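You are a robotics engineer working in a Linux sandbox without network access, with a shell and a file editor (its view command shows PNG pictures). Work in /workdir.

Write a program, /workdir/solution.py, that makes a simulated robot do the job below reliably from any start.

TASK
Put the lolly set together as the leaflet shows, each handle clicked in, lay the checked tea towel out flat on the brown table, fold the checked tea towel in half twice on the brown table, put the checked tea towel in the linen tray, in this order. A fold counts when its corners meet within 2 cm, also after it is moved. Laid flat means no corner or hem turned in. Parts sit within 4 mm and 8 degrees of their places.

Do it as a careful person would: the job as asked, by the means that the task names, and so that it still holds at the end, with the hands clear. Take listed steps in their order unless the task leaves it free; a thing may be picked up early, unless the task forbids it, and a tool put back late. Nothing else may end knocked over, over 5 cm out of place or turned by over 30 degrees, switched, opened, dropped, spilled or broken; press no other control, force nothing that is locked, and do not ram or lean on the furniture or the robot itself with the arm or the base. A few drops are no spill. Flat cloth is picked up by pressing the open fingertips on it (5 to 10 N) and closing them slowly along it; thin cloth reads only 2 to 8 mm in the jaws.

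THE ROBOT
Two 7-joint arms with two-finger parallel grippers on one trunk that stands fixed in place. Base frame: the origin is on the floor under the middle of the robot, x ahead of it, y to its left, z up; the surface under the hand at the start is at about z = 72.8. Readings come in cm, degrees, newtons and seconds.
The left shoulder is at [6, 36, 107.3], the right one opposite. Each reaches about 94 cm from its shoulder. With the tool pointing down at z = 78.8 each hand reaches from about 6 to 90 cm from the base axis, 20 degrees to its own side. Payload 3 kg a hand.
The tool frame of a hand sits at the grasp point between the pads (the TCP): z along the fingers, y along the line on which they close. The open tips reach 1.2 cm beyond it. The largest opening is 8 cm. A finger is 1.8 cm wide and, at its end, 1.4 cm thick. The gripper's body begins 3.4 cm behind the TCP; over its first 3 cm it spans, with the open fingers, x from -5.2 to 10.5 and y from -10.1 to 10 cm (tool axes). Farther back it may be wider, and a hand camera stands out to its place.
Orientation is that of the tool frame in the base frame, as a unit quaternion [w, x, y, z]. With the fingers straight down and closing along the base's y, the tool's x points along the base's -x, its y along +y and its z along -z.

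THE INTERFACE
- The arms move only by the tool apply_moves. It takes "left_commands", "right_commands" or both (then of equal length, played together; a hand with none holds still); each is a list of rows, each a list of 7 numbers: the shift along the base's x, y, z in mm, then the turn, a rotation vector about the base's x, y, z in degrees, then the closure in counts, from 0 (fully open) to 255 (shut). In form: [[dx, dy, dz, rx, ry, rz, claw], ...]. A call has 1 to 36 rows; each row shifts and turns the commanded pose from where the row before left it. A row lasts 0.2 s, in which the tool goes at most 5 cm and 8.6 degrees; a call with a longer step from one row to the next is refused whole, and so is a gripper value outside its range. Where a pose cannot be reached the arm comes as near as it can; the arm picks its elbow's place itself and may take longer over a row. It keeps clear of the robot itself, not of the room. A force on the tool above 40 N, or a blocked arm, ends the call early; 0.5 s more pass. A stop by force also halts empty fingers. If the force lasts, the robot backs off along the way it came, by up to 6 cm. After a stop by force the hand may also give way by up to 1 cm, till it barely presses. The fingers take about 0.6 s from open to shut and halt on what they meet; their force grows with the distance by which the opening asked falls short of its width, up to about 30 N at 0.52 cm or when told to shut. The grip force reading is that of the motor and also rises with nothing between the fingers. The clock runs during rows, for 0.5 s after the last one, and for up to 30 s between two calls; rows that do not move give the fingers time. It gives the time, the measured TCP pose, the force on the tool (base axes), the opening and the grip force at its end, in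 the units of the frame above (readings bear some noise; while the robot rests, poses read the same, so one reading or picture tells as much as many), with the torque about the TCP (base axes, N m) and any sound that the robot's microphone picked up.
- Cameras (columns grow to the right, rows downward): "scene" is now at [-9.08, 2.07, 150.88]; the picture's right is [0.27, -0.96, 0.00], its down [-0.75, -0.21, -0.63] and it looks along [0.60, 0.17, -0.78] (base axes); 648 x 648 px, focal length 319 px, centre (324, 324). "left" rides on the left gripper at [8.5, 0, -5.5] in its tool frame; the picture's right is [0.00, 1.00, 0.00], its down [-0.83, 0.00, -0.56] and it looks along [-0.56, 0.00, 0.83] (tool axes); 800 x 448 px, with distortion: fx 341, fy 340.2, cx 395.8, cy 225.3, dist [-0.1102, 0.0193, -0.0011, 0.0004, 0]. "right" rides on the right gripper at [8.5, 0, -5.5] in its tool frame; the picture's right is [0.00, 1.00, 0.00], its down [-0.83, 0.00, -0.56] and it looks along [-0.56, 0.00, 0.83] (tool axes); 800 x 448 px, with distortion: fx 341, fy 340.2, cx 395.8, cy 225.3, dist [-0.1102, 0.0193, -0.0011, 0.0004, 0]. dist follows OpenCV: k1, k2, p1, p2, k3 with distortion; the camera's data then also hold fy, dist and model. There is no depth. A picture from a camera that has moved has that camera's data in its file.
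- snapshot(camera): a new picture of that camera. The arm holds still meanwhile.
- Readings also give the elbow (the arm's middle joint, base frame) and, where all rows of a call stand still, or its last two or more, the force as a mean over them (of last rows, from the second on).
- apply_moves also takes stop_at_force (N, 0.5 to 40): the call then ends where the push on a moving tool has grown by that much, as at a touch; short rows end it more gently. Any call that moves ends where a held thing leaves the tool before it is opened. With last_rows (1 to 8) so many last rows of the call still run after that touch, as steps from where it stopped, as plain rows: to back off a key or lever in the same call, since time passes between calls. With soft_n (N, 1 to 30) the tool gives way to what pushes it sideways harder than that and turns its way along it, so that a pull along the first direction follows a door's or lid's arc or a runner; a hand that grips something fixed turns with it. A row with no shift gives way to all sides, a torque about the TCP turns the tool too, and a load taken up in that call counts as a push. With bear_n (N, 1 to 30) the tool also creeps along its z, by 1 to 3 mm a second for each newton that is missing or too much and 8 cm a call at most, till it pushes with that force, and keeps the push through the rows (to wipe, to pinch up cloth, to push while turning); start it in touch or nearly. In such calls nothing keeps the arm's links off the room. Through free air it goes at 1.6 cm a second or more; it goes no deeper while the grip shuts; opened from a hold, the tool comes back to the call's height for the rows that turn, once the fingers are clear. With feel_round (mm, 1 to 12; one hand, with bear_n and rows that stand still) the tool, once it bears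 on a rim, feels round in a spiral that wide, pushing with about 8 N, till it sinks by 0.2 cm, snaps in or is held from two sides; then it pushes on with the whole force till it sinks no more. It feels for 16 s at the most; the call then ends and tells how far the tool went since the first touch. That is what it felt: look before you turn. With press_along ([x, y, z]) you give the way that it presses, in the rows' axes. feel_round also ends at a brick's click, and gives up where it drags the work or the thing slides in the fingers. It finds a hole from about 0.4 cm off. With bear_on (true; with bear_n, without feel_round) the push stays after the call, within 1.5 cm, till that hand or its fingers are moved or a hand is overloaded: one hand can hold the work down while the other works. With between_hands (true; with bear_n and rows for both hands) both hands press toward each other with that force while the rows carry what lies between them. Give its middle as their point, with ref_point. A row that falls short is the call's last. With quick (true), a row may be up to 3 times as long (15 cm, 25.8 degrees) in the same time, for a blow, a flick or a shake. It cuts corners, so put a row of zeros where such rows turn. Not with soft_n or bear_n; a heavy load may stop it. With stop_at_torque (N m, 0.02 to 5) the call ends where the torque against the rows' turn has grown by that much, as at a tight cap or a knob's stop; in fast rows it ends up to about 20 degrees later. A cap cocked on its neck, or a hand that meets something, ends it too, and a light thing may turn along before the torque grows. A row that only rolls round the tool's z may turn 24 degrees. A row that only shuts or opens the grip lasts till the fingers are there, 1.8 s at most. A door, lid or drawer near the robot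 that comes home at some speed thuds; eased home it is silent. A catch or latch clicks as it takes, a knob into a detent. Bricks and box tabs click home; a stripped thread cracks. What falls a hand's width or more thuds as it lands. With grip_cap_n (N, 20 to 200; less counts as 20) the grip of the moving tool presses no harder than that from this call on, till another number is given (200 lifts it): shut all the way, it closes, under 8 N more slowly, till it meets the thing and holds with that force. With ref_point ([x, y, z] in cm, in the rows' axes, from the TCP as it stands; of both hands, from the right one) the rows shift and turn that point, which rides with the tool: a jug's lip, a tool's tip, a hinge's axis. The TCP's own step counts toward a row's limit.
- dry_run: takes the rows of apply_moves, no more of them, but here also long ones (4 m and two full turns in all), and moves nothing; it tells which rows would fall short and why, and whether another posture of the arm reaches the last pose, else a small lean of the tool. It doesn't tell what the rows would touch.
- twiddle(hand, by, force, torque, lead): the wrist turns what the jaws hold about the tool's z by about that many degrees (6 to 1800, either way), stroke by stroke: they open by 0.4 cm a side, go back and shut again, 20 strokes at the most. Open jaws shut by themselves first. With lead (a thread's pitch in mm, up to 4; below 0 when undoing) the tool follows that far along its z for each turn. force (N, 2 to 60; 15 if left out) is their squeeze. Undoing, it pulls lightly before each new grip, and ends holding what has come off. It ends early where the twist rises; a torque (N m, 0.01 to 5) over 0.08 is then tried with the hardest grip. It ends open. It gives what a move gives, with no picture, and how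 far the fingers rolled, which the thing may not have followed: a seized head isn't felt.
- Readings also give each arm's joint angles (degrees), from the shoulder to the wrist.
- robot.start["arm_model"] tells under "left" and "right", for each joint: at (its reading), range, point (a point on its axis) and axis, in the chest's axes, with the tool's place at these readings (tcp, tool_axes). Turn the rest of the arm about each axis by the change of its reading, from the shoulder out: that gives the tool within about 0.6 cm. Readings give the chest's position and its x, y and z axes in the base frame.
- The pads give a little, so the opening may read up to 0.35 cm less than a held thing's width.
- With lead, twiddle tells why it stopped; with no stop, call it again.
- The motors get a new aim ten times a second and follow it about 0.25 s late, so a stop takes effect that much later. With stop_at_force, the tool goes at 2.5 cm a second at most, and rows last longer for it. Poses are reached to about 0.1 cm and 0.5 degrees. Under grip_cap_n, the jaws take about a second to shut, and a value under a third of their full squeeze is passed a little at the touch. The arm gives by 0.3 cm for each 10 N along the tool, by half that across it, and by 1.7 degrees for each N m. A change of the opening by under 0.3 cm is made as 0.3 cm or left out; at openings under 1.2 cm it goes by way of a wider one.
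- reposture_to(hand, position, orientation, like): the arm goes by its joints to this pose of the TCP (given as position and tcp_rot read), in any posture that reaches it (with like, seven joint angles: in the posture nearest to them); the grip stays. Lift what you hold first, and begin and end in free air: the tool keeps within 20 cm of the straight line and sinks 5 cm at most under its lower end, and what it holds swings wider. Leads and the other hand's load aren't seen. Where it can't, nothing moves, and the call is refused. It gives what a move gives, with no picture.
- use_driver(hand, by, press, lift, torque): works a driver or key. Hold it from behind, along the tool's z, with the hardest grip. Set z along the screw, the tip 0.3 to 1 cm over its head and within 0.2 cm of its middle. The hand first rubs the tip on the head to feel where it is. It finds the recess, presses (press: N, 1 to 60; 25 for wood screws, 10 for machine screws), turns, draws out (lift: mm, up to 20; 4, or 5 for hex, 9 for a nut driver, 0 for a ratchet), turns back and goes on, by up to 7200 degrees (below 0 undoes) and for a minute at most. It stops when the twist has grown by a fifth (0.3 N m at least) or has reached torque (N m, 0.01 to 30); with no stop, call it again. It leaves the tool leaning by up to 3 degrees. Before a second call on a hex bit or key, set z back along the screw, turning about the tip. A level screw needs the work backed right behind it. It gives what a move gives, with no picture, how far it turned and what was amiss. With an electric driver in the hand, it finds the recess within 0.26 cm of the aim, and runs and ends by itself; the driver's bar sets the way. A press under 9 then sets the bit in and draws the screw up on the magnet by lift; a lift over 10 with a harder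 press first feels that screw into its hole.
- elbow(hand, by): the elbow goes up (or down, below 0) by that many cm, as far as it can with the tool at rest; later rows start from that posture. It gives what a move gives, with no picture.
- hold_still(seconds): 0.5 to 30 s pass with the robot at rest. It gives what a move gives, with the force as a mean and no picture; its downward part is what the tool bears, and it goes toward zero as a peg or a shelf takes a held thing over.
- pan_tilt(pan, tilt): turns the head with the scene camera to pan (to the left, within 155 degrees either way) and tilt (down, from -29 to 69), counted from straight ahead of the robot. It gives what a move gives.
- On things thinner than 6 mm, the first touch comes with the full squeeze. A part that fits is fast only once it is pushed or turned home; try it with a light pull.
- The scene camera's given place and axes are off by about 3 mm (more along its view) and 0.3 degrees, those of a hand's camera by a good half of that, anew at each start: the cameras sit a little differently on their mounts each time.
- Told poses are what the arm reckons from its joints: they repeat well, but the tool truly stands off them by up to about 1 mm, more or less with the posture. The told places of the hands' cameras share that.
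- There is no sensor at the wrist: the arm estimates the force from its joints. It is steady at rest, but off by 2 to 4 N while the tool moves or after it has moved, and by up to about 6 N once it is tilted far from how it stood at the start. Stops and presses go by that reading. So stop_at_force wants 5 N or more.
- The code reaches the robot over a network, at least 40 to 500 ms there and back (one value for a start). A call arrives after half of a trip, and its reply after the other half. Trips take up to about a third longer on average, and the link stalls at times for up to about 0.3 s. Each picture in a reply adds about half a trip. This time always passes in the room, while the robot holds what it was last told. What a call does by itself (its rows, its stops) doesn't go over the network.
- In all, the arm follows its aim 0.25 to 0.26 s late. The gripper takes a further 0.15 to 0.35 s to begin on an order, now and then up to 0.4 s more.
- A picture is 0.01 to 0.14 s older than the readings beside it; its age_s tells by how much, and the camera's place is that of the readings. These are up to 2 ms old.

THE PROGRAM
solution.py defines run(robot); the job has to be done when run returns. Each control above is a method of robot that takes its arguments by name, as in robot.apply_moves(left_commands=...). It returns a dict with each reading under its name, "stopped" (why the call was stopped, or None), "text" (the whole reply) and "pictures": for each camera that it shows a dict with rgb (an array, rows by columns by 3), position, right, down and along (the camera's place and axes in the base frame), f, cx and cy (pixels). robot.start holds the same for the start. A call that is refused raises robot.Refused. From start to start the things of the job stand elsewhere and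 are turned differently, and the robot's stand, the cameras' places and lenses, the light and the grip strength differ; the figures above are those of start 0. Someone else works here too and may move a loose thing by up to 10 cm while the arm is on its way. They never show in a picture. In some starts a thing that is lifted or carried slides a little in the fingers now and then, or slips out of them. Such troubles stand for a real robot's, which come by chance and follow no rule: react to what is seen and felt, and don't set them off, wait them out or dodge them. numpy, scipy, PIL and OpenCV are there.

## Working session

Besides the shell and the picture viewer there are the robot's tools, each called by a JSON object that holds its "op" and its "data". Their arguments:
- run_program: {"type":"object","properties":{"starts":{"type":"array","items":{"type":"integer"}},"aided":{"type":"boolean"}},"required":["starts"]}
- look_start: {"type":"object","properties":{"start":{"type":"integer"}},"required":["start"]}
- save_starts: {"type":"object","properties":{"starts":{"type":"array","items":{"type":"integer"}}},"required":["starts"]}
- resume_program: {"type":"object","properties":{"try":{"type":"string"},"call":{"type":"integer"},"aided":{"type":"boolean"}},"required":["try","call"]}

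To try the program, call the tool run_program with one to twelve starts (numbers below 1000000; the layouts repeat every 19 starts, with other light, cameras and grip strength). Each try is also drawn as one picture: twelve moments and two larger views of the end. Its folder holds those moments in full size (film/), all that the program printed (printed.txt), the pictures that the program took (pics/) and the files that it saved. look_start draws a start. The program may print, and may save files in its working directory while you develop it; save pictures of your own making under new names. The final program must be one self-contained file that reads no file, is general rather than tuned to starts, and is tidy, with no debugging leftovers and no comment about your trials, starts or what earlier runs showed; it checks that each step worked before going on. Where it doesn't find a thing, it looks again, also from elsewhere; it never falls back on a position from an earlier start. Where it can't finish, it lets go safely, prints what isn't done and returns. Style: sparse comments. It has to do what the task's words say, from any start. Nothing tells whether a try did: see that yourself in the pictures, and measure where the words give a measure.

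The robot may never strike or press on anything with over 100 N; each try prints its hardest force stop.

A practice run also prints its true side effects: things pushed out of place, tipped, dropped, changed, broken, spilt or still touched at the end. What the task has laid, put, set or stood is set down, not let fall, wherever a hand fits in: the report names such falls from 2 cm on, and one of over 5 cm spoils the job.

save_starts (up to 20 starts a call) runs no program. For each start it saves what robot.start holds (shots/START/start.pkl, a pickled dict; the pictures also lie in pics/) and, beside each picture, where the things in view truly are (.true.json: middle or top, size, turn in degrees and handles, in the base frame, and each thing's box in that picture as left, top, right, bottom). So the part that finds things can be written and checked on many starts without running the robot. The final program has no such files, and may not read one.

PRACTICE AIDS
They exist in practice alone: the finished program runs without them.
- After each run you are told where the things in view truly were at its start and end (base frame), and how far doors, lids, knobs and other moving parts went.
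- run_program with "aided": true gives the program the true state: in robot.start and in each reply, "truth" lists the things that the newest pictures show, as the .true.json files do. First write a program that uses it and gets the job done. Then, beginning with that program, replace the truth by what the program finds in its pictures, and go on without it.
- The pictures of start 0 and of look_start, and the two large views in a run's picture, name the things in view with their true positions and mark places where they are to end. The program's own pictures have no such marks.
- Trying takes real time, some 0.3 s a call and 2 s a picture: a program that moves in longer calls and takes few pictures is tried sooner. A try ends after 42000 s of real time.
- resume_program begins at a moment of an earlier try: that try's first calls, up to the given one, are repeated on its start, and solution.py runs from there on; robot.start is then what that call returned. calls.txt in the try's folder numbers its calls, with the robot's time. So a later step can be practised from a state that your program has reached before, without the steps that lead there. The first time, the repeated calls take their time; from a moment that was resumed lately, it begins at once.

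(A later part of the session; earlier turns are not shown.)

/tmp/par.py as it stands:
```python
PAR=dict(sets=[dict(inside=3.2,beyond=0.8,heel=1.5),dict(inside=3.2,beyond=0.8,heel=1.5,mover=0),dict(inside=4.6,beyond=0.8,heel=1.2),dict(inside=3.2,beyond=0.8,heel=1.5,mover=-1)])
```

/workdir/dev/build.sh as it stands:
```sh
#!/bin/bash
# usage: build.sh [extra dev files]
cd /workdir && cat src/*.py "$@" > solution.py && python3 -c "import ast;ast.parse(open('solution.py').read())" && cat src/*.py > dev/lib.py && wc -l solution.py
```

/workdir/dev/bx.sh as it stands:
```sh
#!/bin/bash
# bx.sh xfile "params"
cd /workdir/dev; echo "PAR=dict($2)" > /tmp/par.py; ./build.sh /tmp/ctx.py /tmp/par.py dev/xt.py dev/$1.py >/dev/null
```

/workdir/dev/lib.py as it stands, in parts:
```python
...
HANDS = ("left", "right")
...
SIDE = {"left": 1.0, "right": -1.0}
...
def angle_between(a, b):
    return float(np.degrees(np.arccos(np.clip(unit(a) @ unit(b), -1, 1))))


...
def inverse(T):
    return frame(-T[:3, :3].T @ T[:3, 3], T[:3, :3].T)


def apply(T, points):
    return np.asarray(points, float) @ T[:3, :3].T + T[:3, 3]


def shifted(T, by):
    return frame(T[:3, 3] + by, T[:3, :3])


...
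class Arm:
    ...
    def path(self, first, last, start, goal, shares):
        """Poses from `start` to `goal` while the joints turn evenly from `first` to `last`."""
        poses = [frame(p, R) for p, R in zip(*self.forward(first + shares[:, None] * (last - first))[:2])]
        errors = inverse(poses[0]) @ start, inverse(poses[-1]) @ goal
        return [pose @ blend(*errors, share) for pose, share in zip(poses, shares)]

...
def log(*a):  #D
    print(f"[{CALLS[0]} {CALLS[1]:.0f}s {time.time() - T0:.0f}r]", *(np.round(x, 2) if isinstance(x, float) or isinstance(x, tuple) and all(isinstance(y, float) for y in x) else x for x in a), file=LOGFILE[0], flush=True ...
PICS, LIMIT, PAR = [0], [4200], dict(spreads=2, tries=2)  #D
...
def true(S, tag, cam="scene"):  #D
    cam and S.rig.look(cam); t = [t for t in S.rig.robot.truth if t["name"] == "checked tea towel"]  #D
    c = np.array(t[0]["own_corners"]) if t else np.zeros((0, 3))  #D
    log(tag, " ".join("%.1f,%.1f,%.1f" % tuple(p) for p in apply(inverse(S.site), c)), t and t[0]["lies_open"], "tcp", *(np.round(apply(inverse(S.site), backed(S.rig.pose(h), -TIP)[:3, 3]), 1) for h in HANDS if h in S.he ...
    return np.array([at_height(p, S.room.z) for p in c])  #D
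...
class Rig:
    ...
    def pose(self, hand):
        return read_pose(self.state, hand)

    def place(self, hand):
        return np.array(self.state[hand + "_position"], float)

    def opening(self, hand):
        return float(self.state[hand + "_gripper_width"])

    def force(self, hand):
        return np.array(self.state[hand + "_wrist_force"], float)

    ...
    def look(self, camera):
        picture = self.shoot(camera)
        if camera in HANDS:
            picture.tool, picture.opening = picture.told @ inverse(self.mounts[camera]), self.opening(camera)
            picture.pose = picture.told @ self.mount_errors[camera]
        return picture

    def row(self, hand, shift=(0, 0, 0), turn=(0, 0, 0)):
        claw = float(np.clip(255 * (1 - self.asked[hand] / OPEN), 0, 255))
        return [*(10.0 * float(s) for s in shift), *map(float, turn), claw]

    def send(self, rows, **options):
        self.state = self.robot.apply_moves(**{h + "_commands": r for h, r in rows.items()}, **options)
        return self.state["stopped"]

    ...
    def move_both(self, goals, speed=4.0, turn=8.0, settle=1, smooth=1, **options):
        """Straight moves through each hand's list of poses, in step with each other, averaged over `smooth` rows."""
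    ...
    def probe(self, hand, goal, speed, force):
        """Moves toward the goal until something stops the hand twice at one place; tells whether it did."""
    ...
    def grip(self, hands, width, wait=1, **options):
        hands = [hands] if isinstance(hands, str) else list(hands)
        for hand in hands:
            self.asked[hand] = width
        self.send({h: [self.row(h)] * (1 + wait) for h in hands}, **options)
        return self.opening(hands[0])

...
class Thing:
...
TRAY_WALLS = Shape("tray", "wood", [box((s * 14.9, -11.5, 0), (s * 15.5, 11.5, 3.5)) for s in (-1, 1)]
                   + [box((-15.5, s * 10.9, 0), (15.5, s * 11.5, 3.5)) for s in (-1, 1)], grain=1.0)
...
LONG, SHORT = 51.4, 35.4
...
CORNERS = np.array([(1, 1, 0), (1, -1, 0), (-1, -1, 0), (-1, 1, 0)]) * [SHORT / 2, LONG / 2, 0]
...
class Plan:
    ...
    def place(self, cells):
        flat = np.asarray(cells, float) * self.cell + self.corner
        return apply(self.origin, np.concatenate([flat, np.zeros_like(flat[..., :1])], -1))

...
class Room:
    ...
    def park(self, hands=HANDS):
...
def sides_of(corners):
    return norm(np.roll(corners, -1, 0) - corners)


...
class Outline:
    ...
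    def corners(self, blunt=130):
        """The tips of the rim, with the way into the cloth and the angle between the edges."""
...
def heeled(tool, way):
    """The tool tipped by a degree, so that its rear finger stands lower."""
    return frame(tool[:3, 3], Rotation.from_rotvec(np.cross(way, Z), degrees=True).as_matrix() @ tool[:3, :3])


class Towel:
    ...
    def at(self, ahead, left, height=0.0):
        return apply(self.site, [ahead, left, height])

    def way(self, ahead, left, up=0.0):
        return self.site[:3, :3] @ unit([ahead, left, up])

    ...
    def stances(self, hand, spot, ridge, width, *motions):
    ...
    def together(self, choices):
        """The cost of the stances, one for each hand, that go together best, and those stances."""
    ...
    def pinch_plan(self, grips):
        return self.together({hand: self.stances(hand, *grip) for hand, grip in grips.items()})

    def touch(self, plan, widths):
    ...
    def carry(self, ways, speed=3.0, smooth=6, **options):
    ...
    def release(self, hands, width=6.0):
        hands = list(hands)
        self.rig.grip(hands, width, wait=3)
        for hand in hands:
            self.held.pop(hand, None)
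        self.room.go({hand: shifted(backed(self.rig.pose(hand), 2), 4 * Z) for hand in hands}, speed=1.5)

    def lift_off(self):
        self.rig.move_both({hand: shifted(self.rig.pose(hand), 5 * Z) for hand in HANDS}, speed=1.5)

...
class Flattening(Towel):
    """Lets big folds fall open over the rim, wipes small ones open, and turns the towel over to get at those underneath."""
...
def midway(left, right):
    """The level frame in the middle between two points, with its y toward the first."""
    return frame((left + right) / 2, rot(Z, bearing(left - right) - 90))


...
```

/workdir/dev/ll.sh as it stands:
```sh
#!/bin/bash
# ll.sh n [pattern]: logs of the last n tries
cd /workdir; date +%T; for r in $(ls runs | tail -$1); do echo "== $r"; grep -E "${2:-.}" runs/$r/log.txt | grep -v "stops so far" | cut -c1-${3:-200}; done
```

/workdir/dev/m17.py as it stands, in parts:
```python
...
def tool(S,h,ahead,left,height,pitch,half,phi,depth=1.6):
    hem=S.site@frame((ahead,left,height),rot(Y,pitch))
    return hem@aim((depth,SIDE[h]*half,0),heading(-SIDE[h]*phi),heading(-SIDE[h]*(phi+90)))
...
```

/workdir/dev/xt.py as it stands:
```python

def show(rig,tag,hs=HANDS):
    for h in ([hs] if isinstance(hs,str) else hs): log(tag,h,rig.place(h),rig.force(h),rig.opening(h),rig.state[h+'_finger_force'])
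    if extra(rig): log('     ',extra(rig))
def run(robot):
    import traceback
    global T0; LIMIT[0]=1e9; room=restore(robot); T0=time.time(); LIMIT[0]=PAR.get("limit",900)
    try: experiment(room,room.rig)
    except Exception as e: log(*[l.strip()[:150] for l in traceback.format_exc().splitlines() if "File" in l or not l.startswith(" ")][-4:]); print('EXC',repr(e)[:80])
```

```bash
cd /workdir/dev && cat > y5.py <<'EOF'
def iron3(self, ang, dx, dy, w, heel=0, mover=0, slack=0.3, opened=6.0, low=0.6):
    rig, back, fwd = self.rig, -self.way(1, 0), self.way(1, 0)
    far = midway(*self.corners[:2])[:3, :3]
    a = np.radians(ang)
    loc = {h: np.array([-np.sin(a), -SIDE[h] * np.cos(a), 0]) for h in HANDS}
    out = {h: far @ np.array([np.cos(a), SIDE[h] * np.sin(a), 0]) for h in HANDS}
    grips = {h: (c + far @ [-dx, -dy * SIDE[h], 0], far @ loc[h], w) for h, c in zip(HANDS, self.corners)}
    _, plan = self.pinch_plan(grips)
    if not plan: return log("NO PLAN")
    for h, s in plan.items(): s.tool = heeled(s.tool, -heel * out[h])
    self.touch(plan, [w, w])
    touched = np.array([rig.place(h)[2] - s.tool[2, 3] for h, s in plan.items()])
    rows = {h: [] for h in HANDS}
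    for hand in HANDS:
        widths = np.pad(np.linspace(w, 0, int(2 * w) + 2), (4, 2), "edge")
        for step, rig.asked[hand] in zip(np.diff(widths), widths[2:]):
            rows[hand].append(rig.row(hand, -step / 2 * mover * out[hand]))
    if rig.send(rows, bear_n=6, press_along=[0, 0, -1]): log("SPIKE"); rig.grip(HANDS, 0)
    rig.move_both({hand: shifted(rig.pose(hand), 4 * Z) for hand in plan}, speed=1.0)
    self.held.update({hand: stance.turn for hand, stance in plan.items()})
    def see(tag): rig.look("left"); true(self, "PIC " + tag + str(rig.force("left")))
    log("TRY", ang, dx, dy, w, heel, mover, touched, [rig.opening(h) for h in HANDS], [(round(angle_between(s.tool[:3, 2], -Z)), s.turn) for s in plan.values()])
    see("lifted")
    if min(map(rig.opening, HANDS)) < 0.06:
        rig.move_both({hand: shifted(rig.pose(hand), -3.4 * Z + 1.0 * fwd) for hand in plan}, speed=1.0)
        self.release(HANDS)
        return
    end = self.near + SHORT - dx - w / 2 * (ang == 0)
    half = LONG / 2 - dy - w / 2 * (ang == 90) - slack
    ways = lambda *stops: {h: [(self.at(ahead, SIDE[h] * half, height), self.site[:3, :3] @ loc[h]) for ahead, height in stops] for h in HANDS}
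    self.carry(ways((0, 16), (self.edge + 6, 33), (self.edge - 3, 37)), speed=2.5, smooth=3, settle=7)
    self.carry(ways((self.edge - 3, 22), (self.edge + 14, 10), (end - 4, 4), (end, low)), speed=2.0, smooth=3)
    see("down")
    self.release(HANDS, opened)
    see("free")
def experiment(room,rig):
    S=Flattening(room); room.tray=Thing(TRAY_WALLS,room.tray.pose)
    for k in PAR["sets"]:
        c=true(S,"before"); l=apply(inverse(S.site),c); S.corners=c[[np.argmax(l@s) for s in np.sign(CORNERS)]]
        log("SIDES", sides_of(S.corners))
        if sides_of(S.corners).min()<34.3: break
        iron3(S,*k); room.park()
    true(S,"SHEET")
EOF
./bx.sh y5 "sets=[(45,1.13,1.13,6.2),(90,1.2,1.2,4,1.5,1),(45,1.13,1.13,6.2),(90,1.2,1.2,4,1.5,0)]"
```

```text
(no output)
```

{"op": "resume_program", "data": {"try": "103_start3", "call": 460, "aided": true}}

```text
start 3: the program ran to its end; ended at 1154 s after 25 calls; force stops 0; side effects: none; picture: runs/109_start3/film.png
truly, at the start (base frame, cm): lolly stand middle [63.0, -27.6, 74.4], turned -85.0 degrees; filling funnel middle [51.0, -14.8, 75.0], turned -75.0 degrees; lolly mould middle [49.4, -27.3, 75.9], turned -84.0 degrees; lolly mould middle [51.5, -33.3, 75.9], turned -75.0 degrees; lolly mould middle [51.5, -40.9, 75.9], turned -77.0 degrees; lolly handle middle [61.5, -1.7, 73.9], turned 158.0 degrees; lolly handle middle [60.4, -46.4, 73.9], turned 132.0 degrees; lolly handle middle [71.0, -12.3, 73.9], turned -178.0 degrees; checked tea towel middle [54.2, 15.1, 74.5], its own corners [[47.0, 10.7, 73.2], [54.8, 3.4, 72.3], [64.9, 24.6, 72.3], [46.8, 21.0, 74.9]], 21% lying open; brown table top [71.8, 11.7, 72.3], turned -79.0 degrees; tray top [53.4, 56.0, 72.9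], turned -96.0 degrees; drying block middle [75.9, -26.7, 73.8], turned -79.0 degrees
truly, at the end (base frame, cm): lolly stand middle [63.0, -35.7, 74.4], turned -84.0 degrees; filling funnel middle [66.6, -35.3, 76.6], turned 61.0 degrees; lolly mould middle [60.8, -30.3, 76.7], turned 96.0 degrees; lolly mould middle [61.3, -35.8, 76.7], turned -84.0 degrees; lolly mould middle [61.8, -41.4, 76.7], turned -84.0 degrees; lolly handle middle [60.8, -30.3, 79.6], turned 96.0 degrees; lolly handle middle [61.8, -41.4, 79.6], turned 96.0 degrees; lolly handle middle [61.3, -35.8, 79.6], turned 96.0 degrees; checked tea towel middle [56.7, 10.6, 72.5], its own corners [[71.7, 37.2, 73.2], [37.7, 34.1, 72.3], [43.0, -17.3, 72.3], [77.9, -11.2, 73.2]], 95% lying open; brown table top [71.8, 11.7, 72.3], turned -79.0 degrees; tray top [53.4, 56.0, 72.9], turned -96.0 degrees
```

```bash
cd /workdir/dev && ./ll.sh 1 . 220
```

```text
21:45:56
== 109_start3
[4 1096s 1r] before 18.6,25.4,-0.0 -17.1,25.9,-0.0 -17.2,-25.8,-0.0 18.6,-25.1,0.3 0.99 tcp
[4 1096s 1r] SIDES [50.53 35.79 51.62 35.65]
[12 1126s 74r] TRY 45 1.13 1.13 6.2 0 0 [-0.02  0.01] [0.22, 0.2] [(0, 0), (12, 0)]
[14 1126s 78r] PIC lifted[ 1.8 -1.4 -1.1] 18.2,25.1,3.8 -15.3,26.1,-0.0 -16.8,-25.5,-0.0 16.6,-23.1,5.5 0.93 tcp [17.4 24.3  3.6] [ 17.4 -23.9   3.9]
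[18 1143s 158r] PIC down[-0.2 -0.9 -1. ] 15.3,25.0,0.8 -18.9,26.2,-0.0 -20.3,-25.4,-0.0 13.9,-23.8,2.3 0.94 tcp [14.5 24.3  0.6] [ 14.5 -24.3   0.5]
[22 1148s 167r] PIC free[ 0.9 -0.6 -2.2] 15.2,24.8,0.9 -18.9,26.2,-0.0 -20.3,-25.4,-0.0 15.1,-24.0,0.9 0.95 tcp
[24 1153s 172r] before 15.2,24.8,0.9 -18.9,26.2,-0.0 -20.3,-25.4,-0.0 15.1,-24.0,0.9 0.95 tcp
[24 1153s 172r] SIDES [48.8  35.43 51.67 34.14]
[25 1153s 173r] SHEET 15.2,24.8,0.9 -18.9,26.2,-0.0 -20.3,-25.4,-0.0 15.1,-24.0,0.9 0.95 tcp
```

```bash
cd /workdir/dev && ls ../runs/109_start3/pics | grep png | tr '\n' ' '; sed -n 1,40p v4.py; python3 v4.py 2 700 left 109_start3
```

```text
520_scene.png 521_scene.png 522_left.png 524_scene.png 533_left.png 534_scene.png 537_left.png 538_scene.png 541_left.png 542_scene.png 544_scene.png 545_scene.png # v4.py cols size pattern run[:i,j].. : the last picture taken at or before each matching log line
from v3 import *
def numbered(r):
    calls=[l for l in open(rundir(r)+'/calls.txt') if 'snapshot' in l]
    fs=sorted(glob.glob(rundir(r)+'/pics/*.png'),key=lambda f:int(os.path.basename(f).split('_')[0])); fs=[f for f in fs if not os.path.basename(f).startswith('000')]
    ns=[int(l.split()[0]) for l in calls][-len(fs):]; kinds=[l.split()[-1] for l in open(rundir(r)+'/calls.txt')]
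    off=max([i for i in range(len(kinds)) if kinds[i:i+3]==['snapshot','snapshot','hold_still']],default=0) if os.path.exists(rundir(r)+'/room0.pkl') else 0
    return {n-off:f for n,f in zip(ns,fs)}
if __name__=='__main__':
  ims=[]; W=int(sys.argv[2])
  for r in sys.argv[4:]:
    r,*sel=r.split(':'); room=load_room(r); num=numbered(r)
    L=[l for l in open(rundir(r)+'/log.txt') if re.search(sys.argv[3],l)]
    if sel and sel[0]: L=L[slice(*map(int,sel[0].split('-')))] if '-' in sel[0][1:] else [L[int(i)] for i in sel[0].split(',') if int(i)<len(L)]
    for l in L:
        n=int(l[1:].split()[0]); p=load(num[max(k for k in num if k<=n)])
        if p.camera=='scene':
            m=colour_map(p,'check')>.5; m=largest(morph(m,cv2.MORPH_CLOSE,5)); P=p.on_plane(np.argwhere(m)[:,::-1],np.array([0,0,room.z]),Z); c=(P.min(0)+P.max(0))/2
            im=top(p,c,64,48,k=W/64,z=room.z+.2,yaw=bearing(room.table.pose[:3,0])) if np.ptp(P,axis=0).max()<75 else around(p,c,260,195,W/260).im
        else:
            box=[int(v) for v in sel[1].split(',')] if len(sel)>1 else (100,0,597,448); im=View(p,box,W/box[2]).im
        cv2.putText(im,os.path.basename(rundir(r))[9:]+' c%d '%n+l.split('] ',1)[1][:22],(4,14),0,.45,(0,255,255)); ims.append(im)
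  tile(ims,int(sys.argv[1]))Traceback (most recent call last):
  File "/workdir/dev/v4.py", line 23, in <module>
    tile(ims,int(sys.argv[1]))
    ~~~~^^^^^^^^^^^^^^^^^^^^^^
  File "/workdir/dev/tools.py", line 31, in tile
    h=max(i.shape[0] for i in ims); w=max(i.shape[1] for i in ims)
ValueError: max() iterable argument is empty
```

View /workdir/dev/a.png

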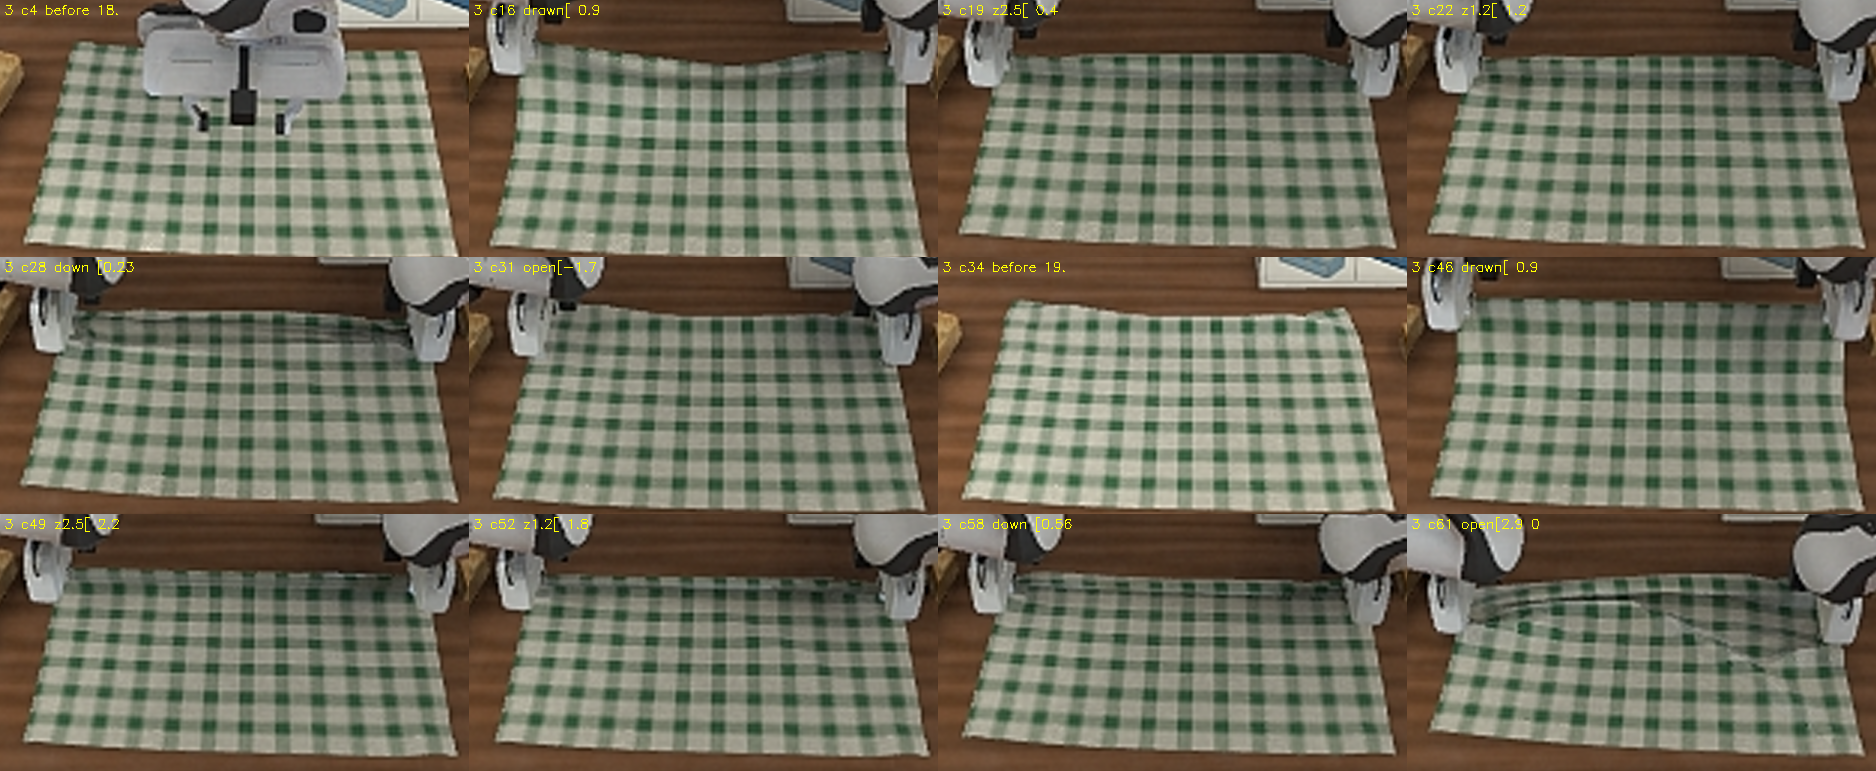

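```bash
cd /workdir/dev && python3 - <<'EOF'
import cv2,numpy as np
d='../runs/109_start3/pics/'
a=[cv2.imread(d+f'{n}_left.png')[:,100:700] for n in (533,537,541)]
b=[cv2.resize(cv2.imread(d+f'{n}_scene.png')[230:380,240:440],(600,448),interpolation=cv2.INTER_CUBIC) for n in (534,538,544)]
cv2.imwrite('a.png',np.vstack([np.hstack(a),np.hstack(b)]))
EOF
```

```text
(no output)
```

View /workdir/dev/a.png

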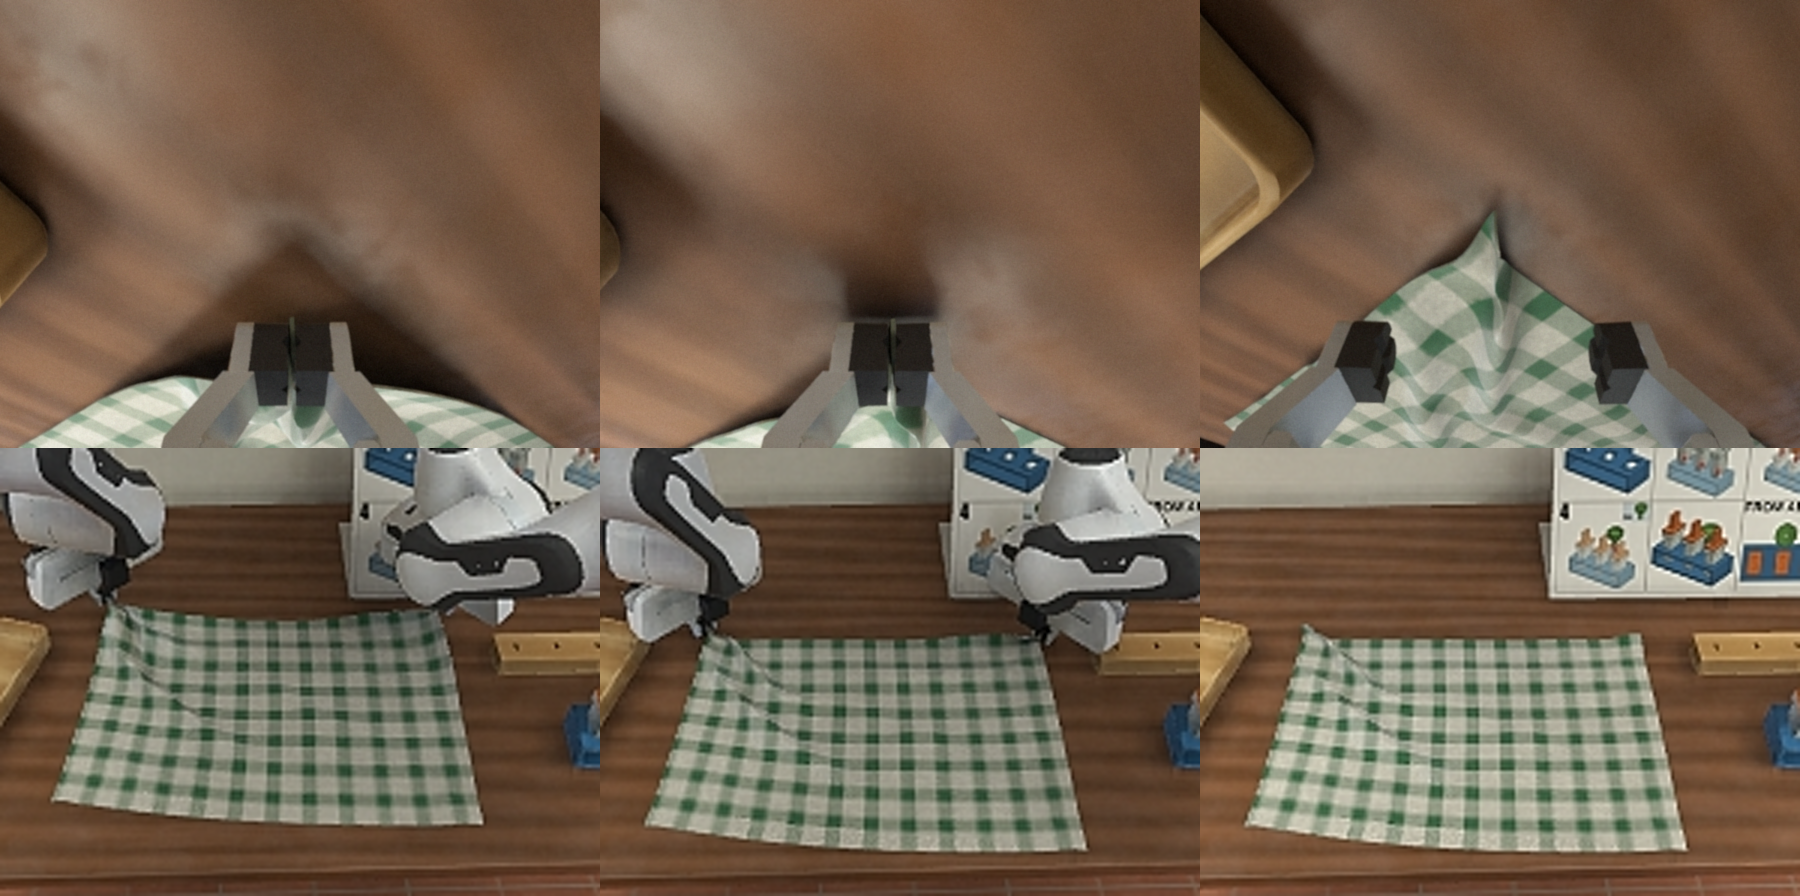

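```bash
cd /workdir/dev && python3 - <<'EOF'
s=open('y5.py').read()
s=s.replace('''    self.release(HANDS, opened)
    see("free")''','''    if opened > 0:
        self.release(HANDS, opened)
    else:
        _, plan = self.together({h: [s for s in self.stances(h, self.at(end, SIDE[h] * half), self.site[:3, :3] @ loc[h], 0.0) if s.turn == self.held[h]] for h in HANDS})
        rig.move_both({h: shifted(heeled(s.tool, -heel * out[h]), 0.8 * Z) for h, s in plan.items()}, speed=1.0, turn=5.0)
        for hand in HANDS: rig.probe(hand, shifted(rig.pose(hand), -1.4 * Z), 0.16, 6)
        log("DOWN", np.array([rig.place(h)[2] - s.tool[2, 3] for h, s in plan.items()]))
        self.held.clear()
        rows = {h: [] for h in HANDS}
        for hand in HANDS:
            widths = np.pad(np.linspace(0, -opened, int(2 * w) + 2), (4, 2), "edge")
            for step, rig.asked[hand] in zip(np.diff(widths), widths[2:]):
                rows[hand].append(rig.row(hand, -step / 2 * mover * out[hand]))
        if rig.send(rows, bear_n=6, press_along=[0, 0, -1]): log("SPIKE")
        self.lift_off()
    see("free")''')
s=s.replace('LONG / 2 - dy - w / 2 * (ang == 90) - slack','LONG / 2 - dy - w / 2 * (ang == 90) - slack')
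open('y5.py','w').write(s)
EOF
cat > v6.py <<'EOF'
# v6.py run [first]: left pictures over scene zooms
import cv2,numpy as np,sys,glob,os
d='../runs/'+sys.argv[1]+'/pics/'
ns=sorted(int(os.path.basename(f).split('_')[0]) for f in glob.glob(d+'*_left.png'))[1:][int(sys.argv[2]) if len(sys.argv)>2 else 0:][:6]
W=1800//max(3,len(ns)); H=W*3//4
a=[cv2.resize(cv2.imread(d+f'{n}_left.png')[:,100:700],(W,H),interpolation=cv2.INTER_AREA) for n in ns]
last=sorted(int(os.path.basename(f).split('_')[0]) for f in glob.glob(d+'*_scene.png'))
b=[cv2.resize(cv2.imread(d+f'{[m for m in last if m>n][k%3==2]}_scene.png')[230:380,240:440],(W,H),interpolation=cv2.INTER_CUBIC) for k,n in enumerate(ns)]
cv2.imwrite('a.png',np.vstack([np.hstack(a),np.hstack(b)]))
EOF
./bx.sh y5 "sets=[(90,1.6,4.3,5.9,1,-1,0.3,-7.0),(90,1.6,1.2,4,1.5,0,0.3,-4.0)]"
```

```text
(no output)
```

{"op": "resume_program", "data": {"try": "103_start3", "call": 460, "aided": true}}

```text
start 3: the program ran to its end; ended at 1204 s after 46 calls; force stops 0; side effects: none; picture: runs/110_start3/film.png
truly, at the start (base frame, cm): lolly stand middle [63.0, -27.6, 74.4], turned -85.0 degrees; filling funnel middle [51.0, -14.8, 75.0], turned -75.0 degrees; lolly mould middle [49.4, -27.3, 75.9], turned -84.0 degrees; lolly mould middle [51.5, -33.3, 75.9], turned -75.0 degrees; lolly mould middle [51.5, -40.9, 75.9], turned -77.0 degrees; lolly handle middle [61.5, -1.7, 73.9], turned 158.0 degrees; lolly handle middle [60.4, -46.4, 73.9], turned 132.0 degrees; lolly handle middle [71.0, -12.3, 73.9], turned -178.0 degrees; checked tea towel middle [54.2, 15.1, 74.5], its own corners [[47.0, 10.7, 73.2], [54.8, 3.4, 72.3], [64.9, 24.6, 72.3], [46.8, 21.0, 74.9]], 21% lying open; brown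 table top [71.8, 11.7, 72.3], turned -79.0 degrees; tray top [53.4, 56.0, 72.9], turned -96.0 degrees; drying block middle [75.9, -26.7, 73.8], turned -79.0 degrees
truly, at the end (base frame, cm): lolly stand middle [63.0, -35.7, 74.4], turned -84.0 degrees; filling funnel middle [66.6, -35.3, 76.6], turned 61.0 degrees; lolly mould middle [60.8, -30.3, 76.7], turned 96.0 degrees; lolly mould middle [61.3, -35.8, 76.7], turned -84.0 degrees; lolly mould middle [61.8, -41.4, 76.7], turned -84.0 degrees; lolly handle middle [60.8, -30.3, 79.6], turned 96.0 degrees; lolly handle middle [61.8, -41.4, 79.6], turned 96.0 degrees; lolly handle middle [61.3, -35.8, 79.6], turned 96.0 degrees; checked tea towel middle [59.0, 12.6, 72.4], its own corners [[74.0, 39.2, 72.8], [39.6, 36.0, 72.3], [44.7, -15.0, 72.3], [79.6, -10.3, 72.4]], 97% lying open; brown table top [71.8, 11.7, 72.3], turned -79.0 degrees; tray top [53.4, 56.0, 72.9], turned -96.0 degrees
```

```bash
cd /workdir/dev && ./ll.sh 1 . 220; python3 v6.py 110_start3
```

```text
21:52:47
== 110_start3
[4 1096s 1r] before 18.6,25.4,-0.0 -17.1,25.9,-0.0 -17.2,-25.8,-0.0 18.6,-25.1,0.3 0.99 tcp
[4 1096s 1r] SIDES [50.53 35.79 51.62 35.65]
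[6 1105s 7r]   elbow right [-2.7   8.15  2.88] [-1.08  2.89  0.37] [0.07 0.4 ]
[13 1123s 52r] TRY 90 1.6 4.3 5.9 1 -1 [0.25 0.21] [0.31, 0.27] [(1, 0), (12, 0)]
[15 1123s 55r] PIC lifted[ 2.3 -1.  -0.9] 18.6,19.6,2.6 -15.4,25.8,-0.0 -15.8,-25.7,-0.0 18.6,-18.9,2.1 0.89 tcp [16.9 18.2  3.8] [ 16.9 -17.9   3.8]
[19 1140s 110r] PIC down[ 1.   0.7 -0.8] 16.1,19.5,-0.0 -18.4,25.1,-0.0 -19.0,-26.1,-0.0 15.5,-20.2,-0.0 0.89 tcp [14.2 18.   0.6] [ 14.  -18.3   0.6]
[24 1150s 139r] DOWN [0.2  0.23]
[28 1156s 157r] PIC free[ 0.3 -0.6 -2.2] 16.5,25.7,-0.0 -18.3,25.8,-0.0 -19.3,-24.7,-0.0 15.9,-25.3,0.1 0.98 tcp
[30 1162s 161r] before 16.5,25.7,-0.0 -18.3,25.8,-0.0 -19.3,-24.7,-0.0 15.9,-25.3,0.1 0.98 tcp
[30 1162s 161r] SIDES [50.97 35.23 50.51 34.78]
[37 1184s 192r] SPIKE
[39 1192s 213r] TRY 90 1.6 1.2 4 1.5 0 [0.14 0.12] [0.22, 0.0] [(1, 0), (1, 0)]
[41 1192s 216r] PIC lifted[-0.9 -0.7 -1.2] 16.9,24.3,5.6 -17.1,27.4,-0.0 -18.3,-23.5,-0.0 16.9,-23.3,0.1 0.95 tcp [14.9 24.3  4.1] [ 14.5 -24.1   4.1]
[46 1204s 230r] SHEET 17.8,26.5,0.5 -16.7,27.8,-0.0 -18.3,-23.4,-0.0 16.9,-23.3,0.1 0.97 tcp
```

View /workdir/dev/a.png

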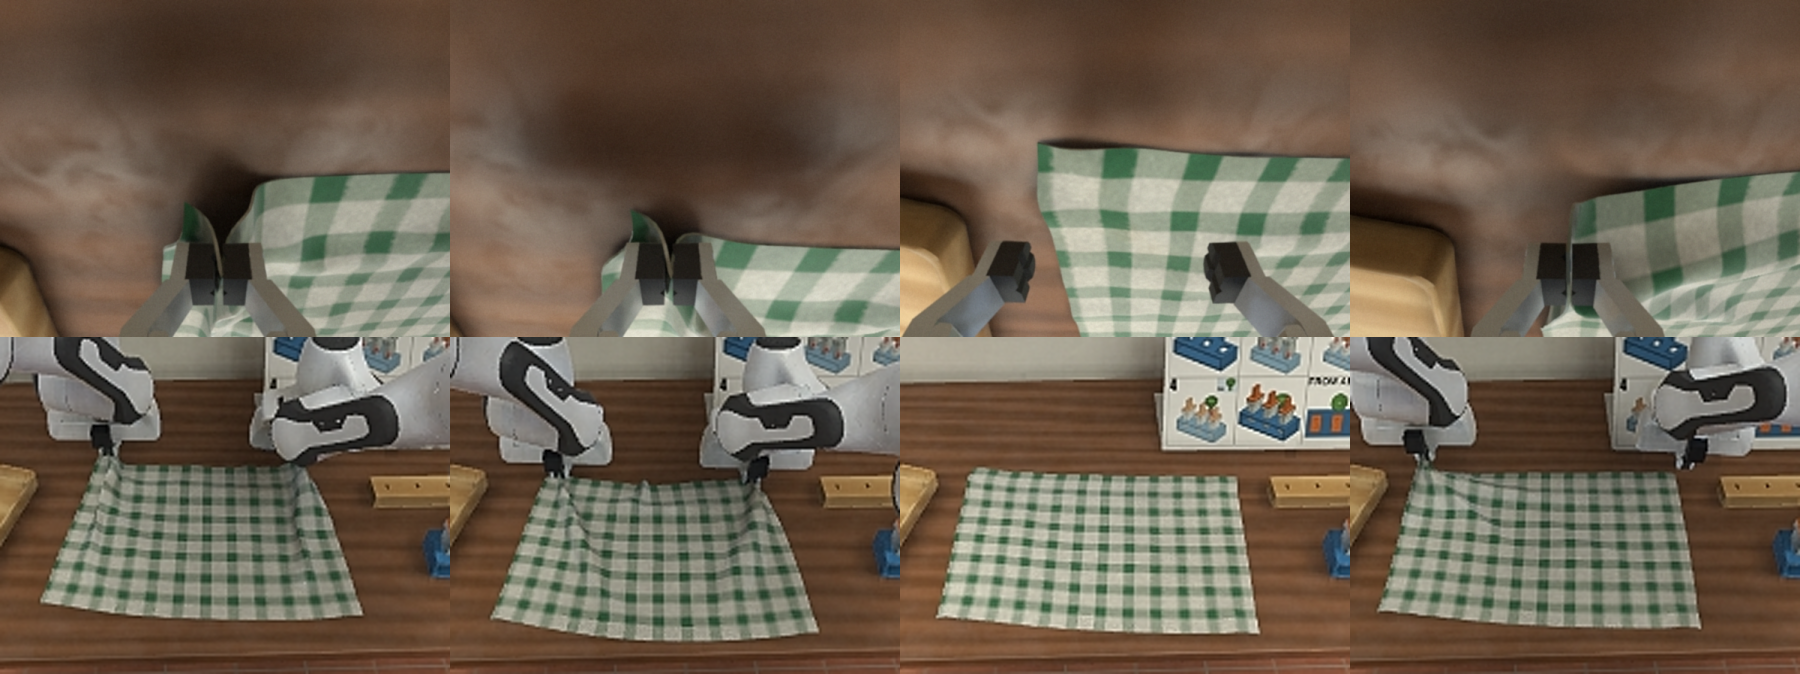

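```bash
cd /workdir/dev && cat ed.py m25.py par.sh; sed -n 1,60p fk2.py; grep -n "RIDGE\|NIP\|^CORNERS\|^LONG" ../src/*.py | cut -c1-170
```

```text
def sub(f,a,b,n=1):
    f='/workdir/src/'+f
    import glob; f=glob.glob(f+'*')[0]
    s=open(f).read(); assert s.count(a)>=1,(f,a); assert n!=1 or s.count(a)==1,('many',f,a)
    open(f,'w').write(s.replace(a,b))
def between(f,a,b,new):
    import glob; f=glob.glob('/workdir/src/'+f+'*')[0]
    s=open(f).read(); i=s.index(a); j=s.index(b,i+1) if b else len(s)
    open(f,'w').write(s[:i]+new+s[j:])
from fk2 import *
out=[]
def lg(*a):
    t=' '.join(map(str,a))
    if a[0]=='WIPE': out.append(f'{a[1] and a[1][0]}{min(a[3],default=np.inf):.1f}{a[4]}')
    elif a[0]=='pinch': out.append(str([x[0] for x in a[-2]]))
    elif 'escape' in t or 'wiped' in t or 'NO TOUCH' in t or 'MISSED' in t: out.append(t.strip()[:1])
lib.log=lg
for st in map(int,sys.argv[1:]):
    room=ready(st,eval(os.environ.get('SH','(0,0,0)'))); S=Flattening(room); out.clear(); t0=time.time()
    c=S.corners=apply(S.site,CORNERS+(S.near+SHORT/2)*X+.2*Z); inw=inwards_of(c)
    try:
        S.iron(); room.park()
        S.strokes=[(c[k]+7*inw[k],c[k]-1.5*inw[k]) for k in range(4)]; S.brush()
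        room.park(); S.turn_over(); room.park()
    except Failure as e: out.append(str(e))
    print(st,round(S.near-S.edge,1),round(gap(S.site,room.rim)[1]),*out,flush=True)
#!/bin/bash
export OMP_NUM_THREADS=1; cd /workdir/dev
timeout 550 python3 $1 0 1 2 3 4 5 6 7 8 9 > /tmp/o1 2>&1 &
timeout 550 python3 $1 10 11 12 13 14 15 16 17 18 > /tmp/o2 2>&1; wait; cat /tmp/o1 /tmp/o2 | cut -c1-260
from fake import *
lib.LOGFILE[0]=open('/dev/null','w')
lib.tell=lib.true=lib.errs=lambda *a:None; lib.PAR={}
class O:
    def __init__(s,*a): pass
    def corner_like(s,tip,inward,w): return Corner(tip,inward,90)
    def span(s,c,d): return c.tip+d*c.inward,5
    def square(s,t,i): return t
    def reach(s,t,i): return 0
lib.Outline=O
def pr(s,h,g,*a): s.move(h,g); return False
Rig.probe=pr
lib.locate_tray=lambda room:room.park()
def take(s,hand,part,grasp,joints):
    s.room.travel({hand:backed(s.pick_pose(part,grasp),10)},{hand:joints}); s.rig.move(hand,s.pick_pose(part,grasp)); s.room.carried[hand]=part.shape,inverse(part.pose)@s.rig.pose(hand)
Assembly.take=take
def ready(st,shift=(0,0,0)):
    room=fake_room(st); room.loose=[]; rig=room.rig; rig.robot.floor={h:.2 for h in HANDS}
    for t in [room.table]+room.things(): t.pose=shifted(t.pose,np.array(shift,float))
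    A=Assembly(room); room.seated={k:Thing(s,A.seat(k)) for k,(s,_) in enumerate(SEATS)}
    for _ in range(3):
        if not A.make_room(): break
        room.park()
    room.tray=Thing(TRAY_WALLS,room.tray.pose); room.rim=room.rim_site(); room.heap=np.zeros((0,3))
    return room
def real(run):
    d=load_room(run).d; r=FakeRobot(0); r.start.update(d['start']); r.arms={h:Arm(r.start,h) for h in HANDS}
    r.q={h:np.array(r.start[h+'_joint angles']) for h in HANDS}; r.T={h:read_pose(r.start,h) for h in HANDS}
    rig=Rig(r); rig.mounts=d['mounts']; room=load_room(run,rig); room.park(); r.floor={h:.2 for h in HANDS}
    room.tray=Thing(TRAY_WALLS,room.tray.pose); room.rim=room.rim_site(); room.heap=np.zeros((0,3)); return room
../src/12_models.py:26:LONG, SHORT = 51.4, 35.4
../src/12_models.py:28:CORNERS = np.array([(1, 1, 0), (1, -1, 0), (-1, -1, 0), (-1, 1, 0)]) * [SHORT / 2, LONG / 2, 0]
../src/12_models.py:35:RIDGE, NIP = 5.9, 1.6  # The opening with which a ridge is pinched up, and how far inside a hem.
../src/32_towel.py:126:        self.work_on_cloth(HANDS, RIDGE + 1, way)
../src/32_towel.py:210:        return {h: (corner + far @ [-5.8, -NIP * SIDE[h], 0], -SIDE[h] * far[:, 1], RIDGE) for h, corner in zip(HANDS, corners)}
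../src/33_flat.py:54:        end, half = self.near + SHORT - 5.8 - RIDGE / 2, LONG / 2 - NIP
../src/33_flat.py:70:        self.work_on_cloth(HANDS, RIDGE + 1.5, back)
../src/34_fold.py:64:        for grips in self.middle_grips(corners, RIDGE, NIP):
```

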